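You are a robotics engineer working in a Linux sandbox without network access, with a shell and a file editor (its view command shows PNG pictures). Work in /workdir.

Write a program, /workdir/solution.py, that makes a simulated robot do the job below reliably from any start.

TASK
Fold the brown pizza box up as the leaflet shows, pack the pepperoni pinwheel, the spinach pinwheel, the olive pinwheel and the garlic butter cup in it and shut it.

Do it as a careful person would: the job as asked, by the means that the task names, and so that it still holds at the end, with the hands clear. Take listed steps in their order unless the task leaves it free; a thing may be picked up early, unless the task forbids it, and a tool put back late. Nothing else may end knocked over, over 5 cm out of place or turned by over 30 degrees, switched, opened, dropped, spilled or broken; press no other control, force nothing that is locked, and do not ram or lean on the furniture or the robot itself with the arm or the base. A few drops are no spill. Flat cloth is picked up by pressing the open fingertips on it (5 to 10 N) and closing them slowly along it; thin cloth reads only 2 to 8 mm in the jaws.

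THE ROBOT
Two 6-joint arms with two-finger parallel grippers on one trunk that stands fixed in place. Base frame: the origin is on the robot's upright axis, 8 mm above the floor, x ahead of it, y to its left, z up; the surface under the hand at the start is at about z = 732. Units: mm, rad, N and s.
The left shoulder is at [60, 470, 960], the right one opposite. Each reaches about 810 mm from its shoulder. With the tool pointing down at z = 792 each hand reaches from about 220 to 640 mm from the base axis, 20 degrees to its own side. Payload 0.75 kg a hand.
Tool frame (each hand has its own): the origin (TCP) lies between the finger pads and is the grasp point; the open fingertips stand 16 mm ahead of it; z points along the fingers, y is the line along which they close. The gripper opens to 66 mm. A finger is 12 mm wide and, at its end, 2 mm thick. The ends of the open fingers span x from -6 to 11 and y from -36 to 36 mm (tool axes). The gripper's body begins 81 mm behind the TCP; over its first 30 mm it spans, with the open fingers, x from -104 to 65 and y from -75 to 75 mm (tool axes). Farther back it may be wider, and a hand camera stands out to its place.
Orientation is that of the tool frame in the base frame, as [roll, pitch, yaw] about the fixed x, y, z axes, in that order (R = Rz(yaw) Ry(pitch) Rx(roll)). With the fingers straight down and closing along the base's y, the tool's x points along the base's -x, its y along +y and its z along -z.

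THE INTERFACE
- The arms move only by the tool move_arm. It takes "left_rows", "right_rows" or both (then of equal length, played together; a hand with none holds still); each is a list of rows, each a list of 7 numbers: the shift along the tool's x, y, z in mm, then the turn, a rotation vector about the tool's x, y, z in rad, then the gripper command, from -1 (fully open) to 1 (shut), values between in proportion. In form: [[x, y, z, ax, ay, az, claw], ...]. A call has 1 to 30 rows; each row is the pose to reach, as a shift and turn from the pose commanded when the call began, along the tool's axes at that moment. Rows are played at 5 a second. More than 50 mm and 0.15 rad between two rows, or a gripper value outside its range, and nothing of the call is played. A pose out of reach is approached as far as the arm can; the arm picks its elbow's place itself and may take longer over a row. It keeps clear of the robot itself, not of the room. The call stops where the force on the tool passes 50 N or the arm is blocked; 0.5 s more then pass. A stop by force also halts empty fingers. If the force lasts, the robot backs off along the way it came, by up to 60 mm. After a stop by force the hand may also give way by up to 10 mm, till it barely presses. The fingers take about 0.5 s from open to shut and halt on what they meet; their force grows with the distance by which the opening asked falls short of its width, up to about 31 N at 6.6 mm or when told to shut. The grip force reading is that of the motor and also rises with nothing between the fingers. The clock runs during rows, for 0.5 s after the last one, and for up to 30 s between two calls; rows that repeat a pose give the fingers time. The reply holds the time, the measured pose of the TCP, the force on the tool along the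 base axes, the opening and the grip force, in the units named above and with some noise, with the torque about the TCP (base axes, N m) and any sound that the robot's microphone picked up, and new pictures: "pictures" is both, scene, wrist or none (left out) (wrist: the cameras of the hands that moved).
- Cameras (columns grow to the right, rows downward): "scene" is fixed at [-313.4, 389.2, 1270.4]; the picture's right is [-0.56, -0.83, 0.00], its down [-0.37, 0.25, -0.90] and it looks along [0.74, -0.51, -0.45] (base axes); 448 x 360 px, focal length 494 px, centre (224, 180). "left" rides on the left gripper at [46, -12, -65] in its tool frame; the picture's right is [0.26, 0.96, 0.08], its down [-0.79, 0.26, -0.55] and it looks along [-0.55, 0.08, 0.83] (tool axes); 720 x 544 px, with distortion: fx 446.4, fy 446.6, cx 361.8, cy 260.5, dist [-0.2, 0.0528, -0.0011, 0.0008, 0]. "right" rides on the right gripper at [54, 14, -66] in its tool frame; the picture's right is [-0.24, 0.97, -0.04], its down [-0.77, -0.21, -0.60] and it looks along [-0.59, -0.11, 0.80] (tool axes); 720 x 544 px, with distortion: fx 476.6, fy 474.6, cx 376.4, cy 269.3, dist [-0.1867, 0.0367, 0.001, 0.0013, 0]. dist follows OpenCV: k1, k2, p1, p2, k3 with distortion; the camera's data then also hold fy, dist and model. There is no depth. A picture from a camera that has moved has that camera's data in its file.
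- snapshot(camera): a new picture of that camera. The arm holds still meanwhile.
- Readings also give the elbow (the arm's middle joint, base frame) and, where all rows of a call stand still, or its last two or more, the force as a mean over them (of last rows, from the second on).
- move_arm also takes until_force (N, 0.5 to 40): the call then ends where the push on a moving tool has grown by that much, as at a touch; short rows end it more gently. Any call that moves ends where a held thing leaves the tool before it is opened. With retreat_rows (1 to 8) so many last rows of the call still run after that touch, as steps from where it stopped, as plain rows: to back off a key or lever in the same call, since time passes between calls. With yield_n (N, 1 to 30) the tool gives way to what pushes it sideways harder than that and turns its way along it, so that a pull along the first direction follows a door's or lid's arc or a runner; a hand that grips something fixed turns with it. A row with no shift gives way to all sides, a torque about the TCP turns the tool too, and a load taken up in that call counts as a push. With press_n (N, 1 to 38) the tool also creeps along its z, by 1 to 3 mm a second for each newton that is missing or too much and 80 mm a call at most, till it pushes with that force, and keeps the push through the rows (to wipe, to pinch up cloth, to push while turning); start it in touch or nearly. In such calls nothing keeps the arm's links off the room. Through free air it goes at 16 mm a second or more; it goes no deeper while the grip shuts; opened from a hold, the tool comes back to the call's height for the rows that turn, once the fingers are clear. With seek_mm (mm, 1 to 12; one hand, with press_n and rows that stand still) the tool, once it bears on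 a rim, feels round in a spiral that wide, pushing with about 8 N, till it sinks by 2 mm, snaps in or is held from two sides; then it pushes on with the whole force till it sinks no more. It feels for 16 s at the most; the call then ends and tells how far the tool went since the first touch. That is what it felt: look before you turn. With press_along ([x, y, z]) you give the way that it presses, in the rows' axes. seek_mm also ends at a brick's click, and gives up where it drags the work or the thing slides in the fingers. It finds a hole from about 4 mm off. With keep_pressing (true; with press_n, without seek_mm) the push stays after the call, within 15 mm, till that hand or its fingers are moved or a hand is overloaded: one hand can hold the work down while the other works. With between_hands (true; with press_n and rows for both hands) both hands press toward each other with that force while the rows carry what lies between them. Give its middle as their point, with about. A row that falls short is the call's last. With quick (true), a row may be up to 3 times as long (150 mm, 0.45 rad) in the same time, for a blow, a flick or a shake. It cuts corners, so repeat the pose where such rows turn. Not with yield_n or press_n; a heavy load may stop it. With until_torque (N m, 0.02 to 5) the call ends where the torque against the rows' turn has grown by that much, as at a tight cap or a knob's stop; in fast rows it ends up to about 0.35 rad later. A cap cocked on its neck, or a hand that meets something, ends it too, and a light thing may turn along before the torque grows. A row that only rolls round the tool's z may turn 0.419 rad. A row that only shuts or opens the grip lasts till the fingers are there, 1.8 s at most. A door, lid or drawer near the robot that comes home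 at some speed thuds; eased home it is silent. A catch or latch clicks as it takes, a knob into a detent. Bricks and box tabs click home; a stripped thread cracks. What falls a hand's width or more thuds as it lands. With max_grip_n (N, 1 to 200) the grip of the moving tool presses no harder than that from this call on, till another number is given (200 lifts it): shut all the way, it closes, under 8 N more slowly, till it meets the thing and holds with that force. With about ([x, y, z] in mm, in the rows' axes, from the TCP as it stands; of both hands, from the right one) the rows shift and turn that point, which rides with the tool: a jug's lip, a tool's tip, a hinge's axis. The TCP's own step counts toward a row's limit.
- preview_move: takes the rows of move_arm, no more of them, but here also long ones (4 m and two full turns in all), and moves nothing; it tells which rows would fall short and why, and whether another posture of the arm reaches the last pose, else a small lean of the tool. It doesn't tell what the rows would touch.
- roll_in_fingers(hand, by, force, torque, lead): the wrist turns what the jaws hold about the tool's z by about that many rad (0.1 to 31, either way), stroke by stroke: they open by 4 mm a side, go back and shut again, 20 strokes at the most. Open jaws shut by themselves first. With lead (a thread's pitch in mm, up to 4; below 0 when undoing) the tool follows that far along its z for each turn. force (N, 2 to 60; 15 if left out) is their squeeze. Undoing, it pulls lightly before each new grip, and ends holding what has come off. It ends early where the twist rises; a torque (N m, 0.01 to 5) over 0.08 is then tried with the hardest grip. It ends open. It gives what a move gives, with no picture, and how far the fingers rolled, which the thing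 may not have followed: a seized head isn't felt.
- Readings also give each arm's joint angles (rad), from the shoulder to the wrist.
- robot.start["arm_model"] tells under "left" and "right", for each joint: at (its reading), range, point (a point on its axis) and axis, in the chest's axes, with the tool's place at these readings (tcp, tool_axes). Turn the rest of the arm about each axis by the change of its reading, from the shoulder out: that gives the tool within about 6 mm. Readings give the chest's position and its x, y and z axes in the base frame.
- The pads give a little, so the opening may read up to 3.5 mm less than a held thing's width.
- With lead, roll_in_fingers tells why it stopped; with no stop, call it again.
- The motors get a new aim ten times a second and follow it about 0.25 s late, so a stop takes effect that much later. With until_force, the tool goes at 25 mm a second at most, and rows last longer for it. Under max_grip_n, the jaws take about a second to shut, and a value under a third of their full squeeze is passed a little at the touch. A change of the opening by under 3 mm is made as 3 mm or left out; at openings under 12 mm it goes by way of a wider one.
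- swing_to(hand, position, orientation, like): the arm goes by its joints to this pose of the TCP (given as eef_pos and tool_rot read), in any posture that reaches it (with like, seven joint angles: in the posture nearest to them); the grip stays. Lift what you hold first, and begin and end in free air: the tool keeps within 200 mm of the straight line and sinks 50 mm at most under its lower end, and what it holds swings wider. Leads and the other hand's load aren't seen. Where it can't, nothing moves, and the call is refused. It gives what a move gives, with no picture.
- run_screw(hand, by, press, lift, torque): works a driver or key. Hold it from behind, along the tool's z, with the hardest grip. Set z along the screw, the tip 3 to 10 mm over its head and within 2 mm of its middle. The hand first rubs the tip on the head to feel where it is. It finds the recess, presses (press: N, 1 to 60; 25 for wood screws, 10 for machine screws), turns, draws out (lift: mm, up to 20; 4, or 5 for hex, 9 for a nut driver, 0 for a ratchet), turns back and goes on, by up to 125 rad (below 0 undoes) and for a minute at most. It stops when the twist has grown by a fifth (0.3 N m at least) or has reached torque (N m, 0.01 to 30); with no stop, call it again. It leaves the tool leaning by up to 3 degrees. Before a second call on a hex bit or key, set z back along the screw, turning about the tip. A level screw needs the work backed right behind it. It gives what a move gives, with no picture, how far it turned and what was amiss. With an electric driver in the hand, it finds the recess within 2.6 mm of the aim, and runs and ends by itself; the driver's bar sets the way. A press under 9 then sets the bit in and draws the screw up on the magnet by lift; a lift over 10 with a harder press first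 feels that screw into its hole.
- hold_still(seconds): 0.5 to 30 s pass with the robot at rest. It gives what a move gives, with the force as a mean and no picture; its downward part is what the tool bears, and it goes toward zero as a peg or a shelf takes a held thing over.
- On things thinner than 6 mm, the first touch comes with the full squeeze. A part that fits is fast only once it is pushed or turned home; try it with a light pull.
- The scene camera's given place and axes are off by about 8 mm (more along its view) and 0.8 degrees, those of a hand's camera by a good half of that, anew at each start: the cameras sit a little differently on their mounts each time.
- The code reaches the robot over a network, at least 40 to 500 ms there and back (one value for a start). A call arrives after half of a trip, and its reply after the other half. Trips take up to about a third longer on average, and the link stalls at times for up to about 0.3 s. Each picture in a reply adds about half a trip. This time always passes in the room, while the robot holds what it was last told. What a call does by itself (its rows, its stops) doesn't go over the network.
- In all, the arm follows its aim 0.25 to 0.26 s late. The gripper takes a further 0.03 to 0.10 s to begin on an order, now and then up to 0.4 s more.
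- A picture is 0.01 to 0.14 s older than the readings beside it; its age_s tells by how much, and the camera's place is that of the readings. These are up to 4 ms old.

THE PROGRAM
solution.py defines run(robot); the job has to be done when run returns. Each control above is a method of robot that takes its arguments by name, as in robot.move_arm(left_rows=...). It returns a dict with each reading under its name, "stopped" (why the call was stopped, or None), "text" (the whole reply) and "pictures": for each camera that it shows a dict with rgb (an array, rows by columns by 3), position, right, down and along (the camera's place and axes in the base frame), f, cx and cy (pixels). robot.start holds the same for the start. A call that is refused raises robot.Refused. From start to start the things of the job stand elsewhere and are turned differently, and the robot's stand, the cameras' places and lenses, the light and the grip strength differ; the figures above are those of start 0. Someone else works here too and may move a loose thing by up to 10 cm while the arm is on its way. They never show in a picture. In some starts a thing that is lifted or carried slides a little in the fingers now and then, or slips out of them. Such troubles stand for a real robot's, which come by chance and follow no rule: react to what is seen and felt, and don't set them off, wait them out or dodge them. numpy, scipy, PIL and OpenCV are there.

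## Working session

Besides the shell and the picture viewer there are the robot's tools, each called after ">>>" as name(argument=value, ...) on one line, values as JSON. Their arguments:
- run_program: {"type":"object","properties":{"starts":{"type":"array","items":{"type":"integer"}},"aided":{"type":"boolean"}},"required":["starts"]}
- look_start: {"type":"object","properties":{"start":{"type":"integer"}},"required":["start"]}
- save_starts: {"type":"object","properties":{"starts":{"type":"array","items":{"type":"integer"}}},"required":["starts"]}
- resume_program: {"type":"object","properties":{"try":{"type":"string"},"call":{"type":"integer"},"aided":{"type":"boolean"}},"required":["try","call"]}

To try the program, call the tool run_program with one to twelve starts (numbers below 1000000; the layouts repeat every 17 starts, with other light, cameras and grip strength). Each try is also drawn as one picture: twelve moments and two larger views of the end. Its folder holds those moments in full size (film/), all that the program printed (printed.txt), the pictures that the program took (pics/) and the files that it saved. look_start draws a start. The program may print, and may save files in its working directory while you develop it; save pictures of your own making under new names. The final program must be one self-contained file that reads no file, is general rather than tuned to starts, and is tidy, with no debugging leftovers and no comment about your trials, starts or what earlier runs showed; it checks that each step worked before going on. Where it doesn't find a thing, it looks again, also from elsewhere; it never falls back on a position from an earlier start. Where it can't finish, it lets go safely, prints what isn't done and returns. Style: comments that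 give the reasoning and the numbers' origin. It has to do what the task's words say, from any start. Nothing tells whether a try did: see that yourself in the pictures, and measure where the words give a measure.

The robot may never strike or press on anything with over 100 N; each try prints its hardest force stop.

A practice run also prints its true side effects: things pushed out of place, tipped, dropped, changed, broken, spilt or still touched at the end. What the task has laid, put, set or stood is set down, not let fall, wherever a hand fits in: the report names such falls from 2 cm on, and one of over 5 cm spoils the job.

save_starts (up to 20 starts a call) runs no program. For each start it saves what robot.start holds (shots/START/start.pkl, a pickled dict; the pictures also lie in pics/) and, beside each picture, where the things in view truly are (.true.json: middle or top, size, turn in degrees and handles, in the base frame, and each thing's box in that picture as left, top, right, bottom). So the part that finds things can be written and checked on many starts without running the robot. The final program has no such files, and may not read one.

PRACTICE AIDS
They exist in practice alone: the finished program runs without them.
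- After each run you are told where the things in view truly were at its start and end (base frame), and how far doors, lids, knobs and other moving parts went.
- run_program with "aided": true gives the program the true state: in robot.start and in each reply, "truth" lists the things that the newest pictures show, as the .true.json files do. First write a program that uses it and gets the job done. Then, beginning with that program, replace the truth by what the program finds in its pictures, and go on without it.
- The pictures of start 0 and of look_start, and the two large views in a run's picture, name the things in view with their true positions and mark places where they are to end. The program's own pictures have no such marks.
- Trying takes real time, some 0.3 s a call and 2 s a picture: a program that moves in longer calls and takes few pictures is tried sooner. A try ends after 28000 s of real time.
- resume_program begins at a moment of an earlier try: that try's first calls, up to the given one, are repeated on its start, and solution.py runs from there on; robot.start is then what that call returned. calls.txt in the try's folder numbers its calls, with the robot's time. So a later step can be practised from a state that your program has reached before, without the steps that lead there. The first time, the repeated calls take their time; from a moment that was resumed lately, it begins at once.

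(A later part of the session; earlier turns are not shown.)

```bash
cd /workdir && ./pr . 250 | sed -E 's/ (front|top|inner|fS|nS|fFE|nFE)[=?][0-9-]+//g'
```

```text
== runs/043_start7
STEP shut call 367
[8 983s] L | 401 40 743 yaw 2 back=90 lid=66 flap=94 fBE?84 fW=87 nBE?84 nW=88
[9 985s] landed tip [1. -0.5 76.5] aim [-0. -0.1 75.4] F [-6. -8. 2.] oF 6 gap 0 | 402 40 743 yaw 2 back=90 lid=73 flap=94 fBE?84 fW=87 nBE?84 nW=88
[11 985s] L | 402 40 743 yaw 2 back=90 lid=73 flap=94 fBE?84 fW=87 nBE?84 nW=88
[12 989s] tucked tip [1.2 87.8 64.6] aim [-0. 86. 63.] F [-4. 4. 2.] oF 10 gap 66 | 402 40 743 yaw 2 back=90 lid=73 flap=100 fBE?84 fW=87 nBE?84 nW=88
[14 989s] L | 402 40 743 yaw 2 back=90 lid=73 flap=101 fBE?84 fW=87 nBE?84 nW=88
[15 992s] in tip [0.7 3.7 69.7] aim [-0. 1.7 66.9] F [-2. -4. 2.] oF 6 gap 0 | 402 40 743 yaw 2 back=90 lid=78 flap=102 fBE?84 fW=88 nBE?84 nW=88
[18 994s] L | 402 40 743 yaw 2 back=90 lid=78 flap=96 fBE?84 fW=88 nBE?84 nW=88
[20 999s] pressed 5 tip [-2.2 8.5 49.1] aim [-0. 5. 53.] F [-2. -3. 2.] oF 6 gap 0 | 401 40 743 yaw 2 back=90 lid=90 flap=93 fBE?84 fW=88 nBE?84 nW=88
[22 999s] L | 401 40 743 yaw 2 back=90 lid=90 flap=93 fBE?84 fW=88 nBE?84 nW=88
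[23 1004s] pressed 12 tip [-2.5 6.8 45. ] aim [0.2 4.2 53. ] F [1. 0. 9.] oF 4 gap 0 | 401 40 743 yaw 2 back=90 lid=92 flap=93 fBE?84 fW=88 nBE?84 nW=88
[25 1004s] L | 401 40 743 yaw 2 back=90 lid=92 flap=93 fBE?84 fW=88 nBE?84 nW=88
[26 1008s] pressed 20 tip [-1.8 7.3 44.8] aim [0.8 5. 53. ] F [-3. -5. 18.] oF 6 gap 0 | 401 40 743 yaw 2 back=90 lid=92 flap=93 fBE?84 fW=88 nBE?84 nW=88
[28 1008s] L | 401 40 743 yaw 2 back=90 lid=92 flap=93 fBE?84 fW=88 nBE?84 nW=88
[33 1027s] L | 401 40 744 yaw 2 tilt -1 back=90 lid=92 flap=94 fBE?84 fW?88 nBE?84 nW=88
[34 1030s] END | 401 40 744 yaw 2 tilt -1 back=90 lid=92 flap=94 fBE?84 fW?88 nBE?84 nW=88
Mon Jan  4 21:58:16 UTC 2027
```

```bash
cd /workdir && ls && wc -l src/* dev/*.py && cat mk
```

```text
dev
mk
mock
pics
pr
runs
sheet
shots
solution.py
src
start0
tab.py
v
   80 src/10_geom.py
  245 src/20_arm.py
  116 src/30_cam.py
   76 src/40_box.py
  442 src/70_job.py
   10 dev/a1.py
   17 dev/a2.py
   23 dev/a3.py
   16 dev/a4.py
   23 dev/a5.py
   14 dev/a6.py
   36 dev/a7.py
   41 dev/base0.py
   75 dev/cal_tmp.py
   10 dev/cam0.py
   38 dev/dbg.py
   46 dev/dev.py
   11 dev/e1.py
   33 dev/e2.py
   27 dev/e3.py
   34 dev/e4.py
   26 dev/e5.py
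    1 dev/exp.py
   57 dev/fit0.py
   31 dev/kin.py
   17 dev/mosaic.py
   12 dev/r1.py
    2 dev/s5.py
   13 dev/top.py
 1572 total
#!/usr/bin/env python3
"""./mk step,step,... [run_number after_step] : builds the dev solution.py (optionally for resume_program)"""
import sys,glob,pickle,base64,ast,os
os.chdir('/workdir')
src=''.join(open(f).read() for f in sorted(glob.glob('src/*.py'))+['dev/dbg.py','dev/cal_tmp.py','dev/dev.py','dev/exp.py'])
base,state=0,None
if len(sys.argv)>2:
    d=glob.glob(f'runs/{sys.argv[2]}*')[0]; base,st=pickle.load(open(f'{d}/after_{sys.argv[3]}.pkl','rb')); state=base64.b64encode(pickle.dumps(st)); print('resume',d,base)
src+=f"\nBASE={base}\nSTATE={state!r}\nSTEPS={sys.argv[1].split(',')}\n"
ast.parse(src); open('solution.py','w').write(src)
```

```bash
cd /workdir && cat src/10_geom.py src/20_arm.py
```

```text
import cv2
import numpy as np
from scipy.optimize import least_squares
from scipy.spatial.transform import Rotation

HANDS = ("left", "right")
X, Y, Z = np.eye(3)


class Failed(Exception):
    """A step could not be finished; the text says which."""


# --------------------------------------------------------------------------- geometry

def vec(*values):
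    return np.array(values, float)


def unit(v):
    return v / (np.linalg.norm(v, axis=-1, keepdims=True) + 1e-12)


def sin(degrees):
    return np.sin(np.radians(degrees))


def cos(degrees):
    return np.cos(np.radians(degrees))


def rot(rotvec):
    return cv2.Rodrigues(np.asarray(rotvec, float))[0]


def turn(axis, degrees):
    return rot(np.asarray(axis, float) * np.radians(degrees))


def rotvec(matrix):
    return Rotation.from_matrix(matrix).as_rotvec()


def frame(axes=np.eye(3), origin=(0, 0, 0)):
    """A rigid pose as a 4 x 4 matrix."""
    pose = np.eye(4)
    pose[:3, :3], pose[:3, 3] = axes, origin
    return pose


def shift(by):
    return frame(origin=by)


def inverse(pose):
    return frame(pose[:3, :3].T, -pose[:3, :3].T @ pose[:3, 3])


def apply(pose, points):
    return np.asarray(points, float) @ pose[:3, :3].T + pose[:3, 3]


def nudge(change):
    """A small pose change from three shifts in mm and three turns in mrad."""
    return frame(rot(change[3:6] / 1000), change[:3])


def hinge(point, axis, degrees):
    """The turn about a line."""
    axes = turn(axis, degrees)
    return frame(axes, point - axes @ point)


def pointing(along, camera_side):
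    """Tool axes with the fingers along one direction and the camera toward another."""
    z = unit(np.asarray(along, float))
    y = unit(np.cross(z, camera_side))
    return np.column_stack([np.cross(y, z), y, z])


# --------------------------------------------------------------------------- arms

OPEN = 66.0
TIP = vec(3, 0, 16.2)  # middle of the shut fingertips in the tool frame


def tip_at(point, axes, side=0.0):
    """The tool pose that puts a fingertip, `side` mm along the tool's y, on a point."""
    return frame(axes, np.asarray(point, float) - axes @ (TIP + side * Y))


class Arm:
    """Kinematics of one arm, with the errors of its joints.

    Joint angles are always as the motors read them. `read_pose` is the pose that the robot
    would report for them, `pose` the true one, which differs by the joints' zero offsets.
    """

    JOINTS = [0, 1, 3, 4, 5, 6]  # the third of the seven readings is a dummy
    # A joint stops short of its command by sag * load + direction * (drag + load_drag * |load|),
    # in rad, with the load of gravity in N m. Fitted to free moves; the rest is about 1 mm.
    SAG = vec(0, 3.2, 1.6, 12, 2.5, 0) / 1000
    DRAG = vec(2.8, 9, 5.3, 1.9, 4, 2) / 1000
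    LOAD_DRAG = vec(0, 1.4, 0.5, 2.2, 0, 0) / 1000
    STIFFNESS = vec(150, 195, 300, 50, 120, 30)  # N m / rad, from pressing on the table

    def __init__(self, name, start):
        model, chest = start["arm_model"][name], np.array(start["chest position"])
        self.name, self.side = name, 1 if name == "left" else -1
        self.zero = np.array(model["at"])[self.JOINTS]
        self.limits = np.array(model["range"])[self.JOINTS] + [0.08, -0.08]
        self.limits[2, 0] = 0.3  # the elbow is straight at 0.2 rad
        self.points = np.array(model["point"])[self.JOINTS] + chest
        self.axes = unit(np.array(model["axis"])[self.JOINTS])
        self.tool = frame(rot(rotvec(np.array(model["tool_axes"]).T)), model["tcp"] + chest)
        self.offsets = np.zeros(6)
        self.read(start)
        self.command = self.read_pose(self.q)  # the pose that the robot was last told
        self.aim = self.q.copy()  # where the joints are meant to be
        self.heading = np.zeros(6)  # which way each joint went last, -1 to 1
        self.trim = np.zeros(6)  # what the friction model has lately been found to miss
        self.push = np.zeros(3)  # the force that the tool is meant to exert
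        self.opening = OPEN

    def read(self, reply):
        read = frame(Rotation.from_euler("xyz", reply[self.name + "_tool_rot"]).as_matrix(),
                     reply[self.name + "_eef_pos"])
        # The pose is reported more finely than the angles, so these are refined from it.
        angles = np.array(reply[self.name + "_joint angles"])[self.JOINTS]
        self.q = self._solve(read, angles, limited=False)[0]
        self.gap = reply[self.name + "_finger_gap"]

    def _chain(self, q):
        """The tool's pose, and each joint's point and axis."""
        axes, origin, points, directions = np.eye(3), np.zeros(3), [], []
        for point, axis, angle in zip(self.points, self.axes, q - self.zero):
            points.append(axes @ point + origin)
            directions.append(axes @ axis)
            axes = axes @ rot(axis * angle)
            origin = points[-1] - axes @ point
        return frame(axes, origin) @ self.tool, np.array(points), np.array(directions)

    def read_pose(self, q):
        return self._chain(q)[0]

    def pose(self, q=None):
        return self.read_pose((self.q if q is None else q) + self.offsets)

    def _solve(self, target, q, limited=True):
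        lever = 200  # mm from wrist to tool: weighs turns against shifts
        for _ in range(40):
            pose, points, axes = self._chain(q)
            error = np.r_[target[:3, 3] - pose[:3, 3], lever * rotvec(target[:3, :3] @ pose[:3, :3].T)]
            if np.linalg.norm(error) < 0.05:
                break
            jacobian = np.vstack([np.cross(axes, pose[:3, 3] - points).T, lever * axes.T])
            step = np.linalg.solve(jacobian.T @ jacobian + 30 * np.eye(6), jacobian.T @ error)
            q = q + step / max(1, np.abs(step).max() / 0.4)
            if limited:
                q = np.clip(q, *self.limits.T)
        return q, np.linalg.norm(error)

    def solve(self, target, near=None):
        """Joint angles for a true pose, and by how many mm they miss it."""
        if near is not None:
            q, miss = self._solve(target, near + self.offsets)
            return q - self.offsets, miss
        for roll in (0, 2, -2):
            q, miss = self.solve(target, vec(0.7, 0.4, 1.2, 0, 1.2, roll))
            if miss < 0.1:
                break
        return q, miss

    def reaches(self, pose):
        return self.solve(pose)[1] < 0.1

    def lead(self, q, heading, push):
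        """How far the command has to lie beyond q to get there and exert this force."""
        pose, points, axes = self._chain(q)
        # Upper arm, forearm and hand: the last joint that bears each, its kg and its middle.
        links = ((1, 0.8, 0.4 * points[1] + 0.6 * points[2]), (2, 0.75, 0.4 * points[2] + 0.6 * points[4]),
                 (5, 0.95, apply(pose, (15, 0, -125))))
        load = sum(9.81e-3 * mass * np.cross(axes, middle - points)[:, 2] * (np.arange(6) <= last)
                   for last, mass, middle in links)
        torque = np.cross(axes, apply(pose, TIP) - points) @ push / 1000
        return self.SAG * load + heading * (self.DRAG + self.LOAD_DRAG * np.abs(load)) + torque / self.STIFFNESS


class Way:
    """A way for one arm from where it is meant to be, as steps of joint angles, opening and force."""

    def __init__(self, arm):
        self.arm = arm
        self.steps = [np.r_[arm.aim, arm.opening, arm.push]]

    def _add(self, angles, opening, push):
        before = self.steps[-1][6:]
        after = np.r_[before[0] if opening is None else opening, before[1:] if push is None else push]
        for count, q in enumerate(angles, 1):
            self.steps.append(np.r_[q, before + (after - before) * count / len(angles)])
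        return self

    def _reach(self, pose, near):
        q, miss = self.arm.solve(pose, near)
        if miss > 3:
            raise Failed(f"the {self.arm.name} hand cannot reach {pose[:3, 3].round()}")
        return q

    def line(self, pose, speed=100, opening=None, push=None):
        """Straight to a true pose at so many mm/s; a turn counts by what it moves at 120 mm."""
        q = self.steps[-1][:6]
        begin = self.arm.pose(q)
        move, spin = pose[:3, 3] - begin[:3, 3], rotvec(begin[:3, :3].T @ pose[:3, :3])
        count = int(max(np.linalg.norm(move), 120 * np.linalg.norm(spin)) * ROWS_PER_S / speed) + 1
        angles = []
        for part in np.arange(1, count + 1) / count:
            q = self._reach(frame(begin[:3, :3] @ rot(spin * part), begin[:3, 3] + move * part), q)
            angles.append(q)
        return self._add(angles, opening, push)

    def through(self, poses, push=None):
        """One row for each true pose, so that two hands can keep in step."""
        angles = [self.steps[-1][:6]]
        for pose in poses:
            angles.append(self._reach(pose, angles[-1]))
        return self._add(angles[1:], None, push)

    def swing(self, pose, opening=None):
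        """By the joints to a true pose; for free air, where the wrist may have to unwind."""
        begin, end = self.steps[-1][:6], self._reach(pose, None)
        count = int(np.abs(end - begin).max() / 0.1) + 1
        return self._add(np.linspace(begin, end, count + 1)[1:], opening, np.zeros(3))

    def stay(self, rows=2, opening=None, push=None):
        return self._add([self.steps[-1][:6]] * rows, opening, push)

    def by(self, move, speed=100, opening=None, push=None):
        return self.line(shift(move) @ self.end, speed, opening, push)

    @property
    def end(self):
        return self.arm.pose(self.steps[-1][:6])


ROWS_PER_S, ROWS_PER_CALL = 5, 30


class Rig:
    """Plays ways on the robot and keeps the arms' readings."""

    def __init__(self, robot):
        self.robot = robot
        self.arms = {name: Arm(name, robot.start) for name in HANDS}
        self.reply = robot.start
        self.heard = ""

    def _take(self, reply):
        self.reply = reply
        self.heard += reply["text"]
        for arm in self.arms.values():
            arm.read(reply)
        if reply["stopped"] or "out of reach" in reply["text"]:
            raise Failed(reply["stopped"] or "a pose was out of reach")

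    def anchor(self, arm, rise=3):
        """Rows are relative to a command that is never reported; an absolute move makes it known."""
        target = shift(rise * Z) @ arm.read_pose(arm.q)
        angles = Rotation.from_matrix(target[:3, :3]).as_euler("xyz")
        self._take(self.robot.swing_to(hand=arm.name, position=target[:3, 3].tolist(), orientation=angles.tolist(),
                                       like=np.insert(arm.q, 2, 0).tolist()))
        arm.command, arm.aim, arm.trim, arm.push = target, arm.q.copy(), np.zeros(6), np.zeros(3)

    @staticmethod
    def _commands(way, length):
        """The commands, as joint angles and opening, that make the arm follow a way."""
        arm, steps = way.arm, way.steps + way.steps[-1:] * (length - len(way.steps))
        commands = [np.r_[arm._solve(arm.command, arm.aim, limited=False)[0], arm.opening]]
        for before, step in zip(steps, steps[1:]):
            change = step[:6] - before[:6]
            arm.heading = np.clip(arm.heading + change / 0.002, -1, 1)
            arm.trim = arm.trim * np.exp(-np.abs(change).max() / 0.3)
            commands.append(np.r_[step[:6] + arm.lead(step[:6], arm.heading, step[7:]) + arm.trim, step[6]])
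        arm.aim, arm.opening, arm.push = steps[-1][:6], steps[-1][6], steps[-1][7:]
        return np.array(commands)

    def play(self, *ways, **options):
        """Plays one way, or one for each arm together."""
        length = max(len(way.steps) for way in ways)
        commands = {way.arm: self._commands(way, length) for way in ways}
        rows = {arm: [] for arm in commands}
        for index in range(1, length):
            jumps = [inverse(arm.read_pose(c[index - 1, :6])) @ arm.read_pose(c[index, :6])
                     for arm, c in commands.items()]
            # A row may be 50 mm and 0.15 rad long.
            parts = 1 + int(max(max(np.linalg.norm(jump[:3, 3]) / 45, np.linalg.norm(rotvec(jump[:3, :3])) / 0.14)
                                for jump in jumps))
            for arm, c in commands.items():
                rows[arm] += [(arm.read_pose(row[:6]), row[6])
                              for row in np.linspace(c[index - 1], c[index], parts + 1)[1:]]
        for first in range(0, len(rows[ways[0].arm]), ROWS_PER_CALL):
            call = {}
            for arm in rows:
                batch, back = rows[arm][first:first + ROWS_PER_CALL], inverse(arm.command)
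                call[arm.name + "_rows"] = [
                    np.r_[(back @ pose)[:3, 3], rotvec((back @ pose)[:3, :3]),
                          np.clip(1 - 2 * opening / OPEN, -1, 1)].tolist() for pose, opening in batch]
                arm.command = batch[-1][0]
            self._take(self.robot.move_arm(**call, **options))

    def wait(self, seconds):
        self._take(self.robot.hold_still(seconds=seconds))

    def settle(self, arm, within=0.8):
        """In free air, corrects what is left between where the fingertips are and are meant to be."""
        for _ in range(3):
            if np.linalg.norm(apply(arm.pose(), TIP) - apply(arm.pose(arm.aim), TIP)) < within:
                return
            error = arm.aim - arm.q
            # A joint that has gone too far has to cross its dead band before it comes back.
            back = (error * arm.heading < 0) & (np.abs(error) > 0.002)
            arm.heading = np.where(back, 0.7 * np.sign(error), arm.heading)
            arm.trim = np.where(back, 0, arm.trim + error)
            self.play(Way(arm).stay(1))
```

```bash
cd /workdir && cat src/30_cam.py src/40_box.py
```

```text
# --------------------------------------------------------------------------- cameras

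def sample(image, pixels, outside=0):
    return cv2.remap(image, np.asarray(pixels, np.float32).reshape(len(pixels), -1, 2), None, cv2.INTER_LINEAR,
                     borderValue=outside).reshape(pixels.shape[:-1] + image.shape[2:])


def peak(profiles):
    """For each row of odd length: the place of its maximum from the middle, to a fraction, and its height."""
    rows, index = np.arange(len(profiles)), profiles[:, 1:-1].argmax(1) + 1
    before, top, after = (profiles[rows, index + k] for k in (-1, 0, 1))
    fraction = np.clip(0.5 * (before - after) / (before - 2 * top + after - 1e-9), -1, 1)
    return index + fraction - profiles.shape[1] // 2, top


def reported_pose(picture):
    axes = np.column_stack([picture["right"], picture["down"], picture["along"]])
    return frame(rot(rotvec(axes)), picture["position"])


class View:
    """One picture with its lens and the camera's pose."""

    def __init__(self, picture):
        self.rgb = cv2.GaussianBlur(picture["rgb"].astype(np.float32), (0, 0), 0.8)
        self.focal = vec(picture["f"], picture.get("fy", picture["f"]))
        self.centre = vec(picture["cx"], picture["cy"])
        self.dist = np.array(picture.get("dist", np.zeros(5)), float)
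        self.pose = reported_pose(picture)
        logs = np.log(self.rgb + 8)
        self.warmth = logs[..., 0] - logs[..., 2]  # tells brown card from the grey table, in shade too
        self.light = logs.mean(2)
        self.blind = np.zeros(self.light.shape, np.float32)

    def project(self, points, pose=None):
        local = apply(inverse(self.pose if pose is None else pose), points)
        x, y = (local[..., k] / np.maximum(local[..., 2], 1) for k in (0, 1))
        k1, k2, p1, p2 = self.dist[:4]
        r2 = np.minimum(x * x + y * y, 2.5)  # the lens model holds no farther out
        gain = 1 + k1 * r2 + k2 * r2 * r2
        bent = np.stack([x * gain + 2 * p1 * x * y + p2 * (r2 + 2 * x * x),
                         y * gain + 2 * p2 * x * y + p1 * (r2 + 2 * y * y)], -1)
        return np.clip(bent * self.focal + self.centre, -5000, 5000)

    def across(self, points, tangents, pose=None):
        """The pixels of points on edges, and the unit normals of those edges in the picture."""
        pixels = self.project(points, pose)
        along = unit(self.project(points + 0.2 * tangents, pose) - pixels)
        return pixels, np.column_stack([along[:, 1], -along[:, 0]])


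def finger_outline(side, gap):
    """Points and tangents on the three edges that outline a fingertip for its camera (tool frame).

    The corners and slopes were fitted to pictures of the fingers from many camera mounts.
    """
    near, far = vec(8, gap / 2 + 0.15, 16.2), vec(-2, gap / 2 + 0.15, 16.2)
    edges = ((far + 36 * vec(-0.34, 0.09, -1), far, 14), (far, near, 8),
             (near + 2 * Y, near + 2 * Y + 30 * vec(0.22, 0.41, -1), 14))
    points = np.vstack([a + (b - a) * np.linspace(0.1, 0.9, count)[:, None] for a, b, count in edges])
    tangents = np.vstack([np.tile(unit(b - a), (count, 1)) for a, b, count in edges])
    return points * (1, side, 1), tangents * (1, side, 1) * side


def finger_hull(side, gap, step=10):
    """The four corners of a finger's cross-section, every so many mm from its tip (tool frame)."""
    return np.array([(x, side * (gap / 2 + y), TIP[2] - back) for back in range(0, 61, step)
                     for x in (-2 - 0.34 * back - 0.5 * max(0, back - 40), 8 + 0.22 * back)
                     for y in (0.09 * back, 2 + 0.41 * back)])


class HandCamera:
    """A hand's camera and how it sits on the tool."""

    def __init__(self, rig, arm):
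        self.rig, self.arm = rig, arm
        self.reported_mount = inverse(arm.read_pose(arm.q)) @ reported_pose(rig.reply["pictures"][arm.name])
        self.mount = self.reported_mount

    def view(self, picture):
        view = View(picture)
        view.camera, view.gap = self, self.arm.gap
        view.q = self.arm._solve(view.pose @ inverse(self.reported_mount), self.arm.q, limited=False)[0]
        self.place(view)
        return view

    def place(self, view):
        """Gives a view the true pose of its camera and masks the fingers in it."""
        view.pose = self.arm.pose(view.q) @ self.mount
        view.blind[:] = 0
        for side in (1, -1):
            corners = view.project(finger_hull(side, view.gap), self.mount).astype(np.int32)
            for first in range(0, len(corners) - 4, 4):
                cv2.fillConvexPoly(view.blind, cv2.convexHull(corners[first:first + 8]), 1)
        view.blind = cv2.dilate(view.blind, np.ones((11, 11), np.uint8))

    def look(self):
        return self.view(self.rig.robot.snapshot(camera=self.arm.name)["pictures"][self.arm.name])

    def finger_edges(self, view):
        """Where the fingertips' outlines are in a picture: points, their pixels and the edges' normals."""
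        found = []
        for side in (1, -1):
            points, tangents = finger_outline(side, view.gap)
            pixels, normals = view.across(points, tangents, self.mount)
            # The reported mount is off by up to 10 mm, which is 50 px at the fingertips.
            moved = pixels + np.mgrid[-56:57:2, -56:57:2].reshape(2, -1).T[:, None]
            contrast = sample(view.light, moved + 4 * normals) - sample(view.light, moved - 4 * normals)
            pixels = moved[np.clip(contrast, -0.5, 0.5).sum(1).argmax()]
            profiles = sample(view.rgb.max(2), pixels[:, None] + normals[:, None] * np.arange(-12, 13)[:, None])
            offset, height = peak(profiles[:, 2:] - profiles[:, :-2])
            clear = height > 15
            found.append((points[clear], (pixels + normals * offset[:, None])[clear], normals[clear]))
        return [np.vstack(part) for part in zip(*found)]


# --------------------------------------------------------------------------- the box

# The box's frame: the origin is the middle of its floor, half way through the card; x points to
# the side that is far from the robot, y to the front wall, z up. All figures are those of the
# flat blank, measured in rectified pictures.
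HALF_CARD = 1.5
SIDE, SIDE_EDGE = 91.0, 141.5
EAR = 93.5
FRONT, WALL_TOP, INNER, INNER_EDGE = 97.0, 147.3, 154.4, 202.0
BACK, LID, FLAP, FLAP_EDGE = -97.0, -147.5, -329.0, -371.0
WING, WING_EDGE = 86.3, 128.2


def _panels():
    """Name: (parent, a point on the crease, its axis, the convex outline, the outline's cut edges)."""
    def band(x0, y0, x1, y1):
        return [(-x0, y0), (x0, y0), (x1, y1), (-x1, y1)]

    panels = {
        "floor": (None, (0, 0), X, band(SIDE, BACK, SIDE, FRONT), ()),
        "front": ("floor", (0, FRONT), X, band(92.5, FRONT, 92.5, WALL_TOP), (1, 3)),
        "top": ("front", (0, WALL_TOP), X, band(88, WALL_TOP, 88, INNER), ()),
        "inner": ("top", (0, INNER), X, band(88, INNER, 85.5, INNER_EDGE), (1, 2, 3)),
        "back": ("floor", (0, BACK), -X, band(SIDE, BACK, SIDE, LID), (1, 3)),
        "lid": ("back", (0, LID), -X, band(WING, LID, WING, FLAP), ()),
        "flap": ("lid", (0, FLAP), -X, band(81, FLAP, 70, FLAP_EDGE), (1, 2, 3)),
    }
    for name, s in (("far", 1), ("near", -1)):
        half = {
            "side": ("floor", (SIDE, 0), -s * Y, [(SIDE, -EAR), (SIDE_EDGE, -EAR), (SIDE_EDGE, EAR), (SIDE, EAR)], (1,)),
            "front ear": (name + " side", (0, EAR), X,
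                          [(94, EAR), (139.3, EAR), (139.3, 133), (130, 152), (94, 152)], (1, 2, 3, 4)),
            "back ear": (name + " side", (0, -EAR), -X,
                         [(94, -EAR), (139.3, -EAR), (139.3, -131), (130, -150), (94, -150)], (1, 2, 3, 4)),
            "wing": ("lid", (WING, 0), -s * Y, [(WING, -322), (WING, -152.5), (101, -160), (112, -171), (121, -185),
                                                (WING_EDGE, -200), (WING_EDGE, -305.7)], (1, 2, 3, 4, 5, 6)),
        }
        for part, (parent, point, axis, outline, cuts) in half.items():
            panels[f"{name} {part}"] = (parent, (s * point[0], point[1]), axis, [(s * x, y) for x, y in outline], cuts)
    return panels


class Panel:
    def __init__(self, parent, point, axis, outline, cuts):
        self.parent, self.point, self.axis, self.cuts = parent, vec(*point, 0), axis, cuts
        self.corners = np.array([(x, y, 0.0) for x, y in outline])
        self.sides = np.roll(self.corners, -1, 0) - self.corners
        normals = unit(np.cross(self.sides, Z))
        self.normals = normals * np.sign(((self.corners - self.corners.mean(0)) * normals).sum(1))[:, None]

    def outside_by(self, points):
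        """How far points in the panel's plane lie outside its outline; below 0 inside."""
        return (points @ self.normals.T - (self.corners * self.normals).sum(1)).max(-1)


PANELS = {name: Panel(*data) for name, data in _panels().items()}


class Box:
    """Where the box stands, and how far each crease is folded, in degrees."""

    def __init__(self, pose, angles=None):
        self.pose = pose
        self.angles = dict(angles or dict.fromkeys(PANELS, 0.0))

    def folded(self, angles):
        return Box(self.pose, {**self.angles, **angles})

    def panel(self, name):
        """The pose that takes a panel from the flat blank to where it is."""
        panel = PANELS[name]
        if panel.parent is None:
            return self.pose
        return self.panel(panel.parent) @ hinge(panel.point, panel.axis, self.angles[name])
```

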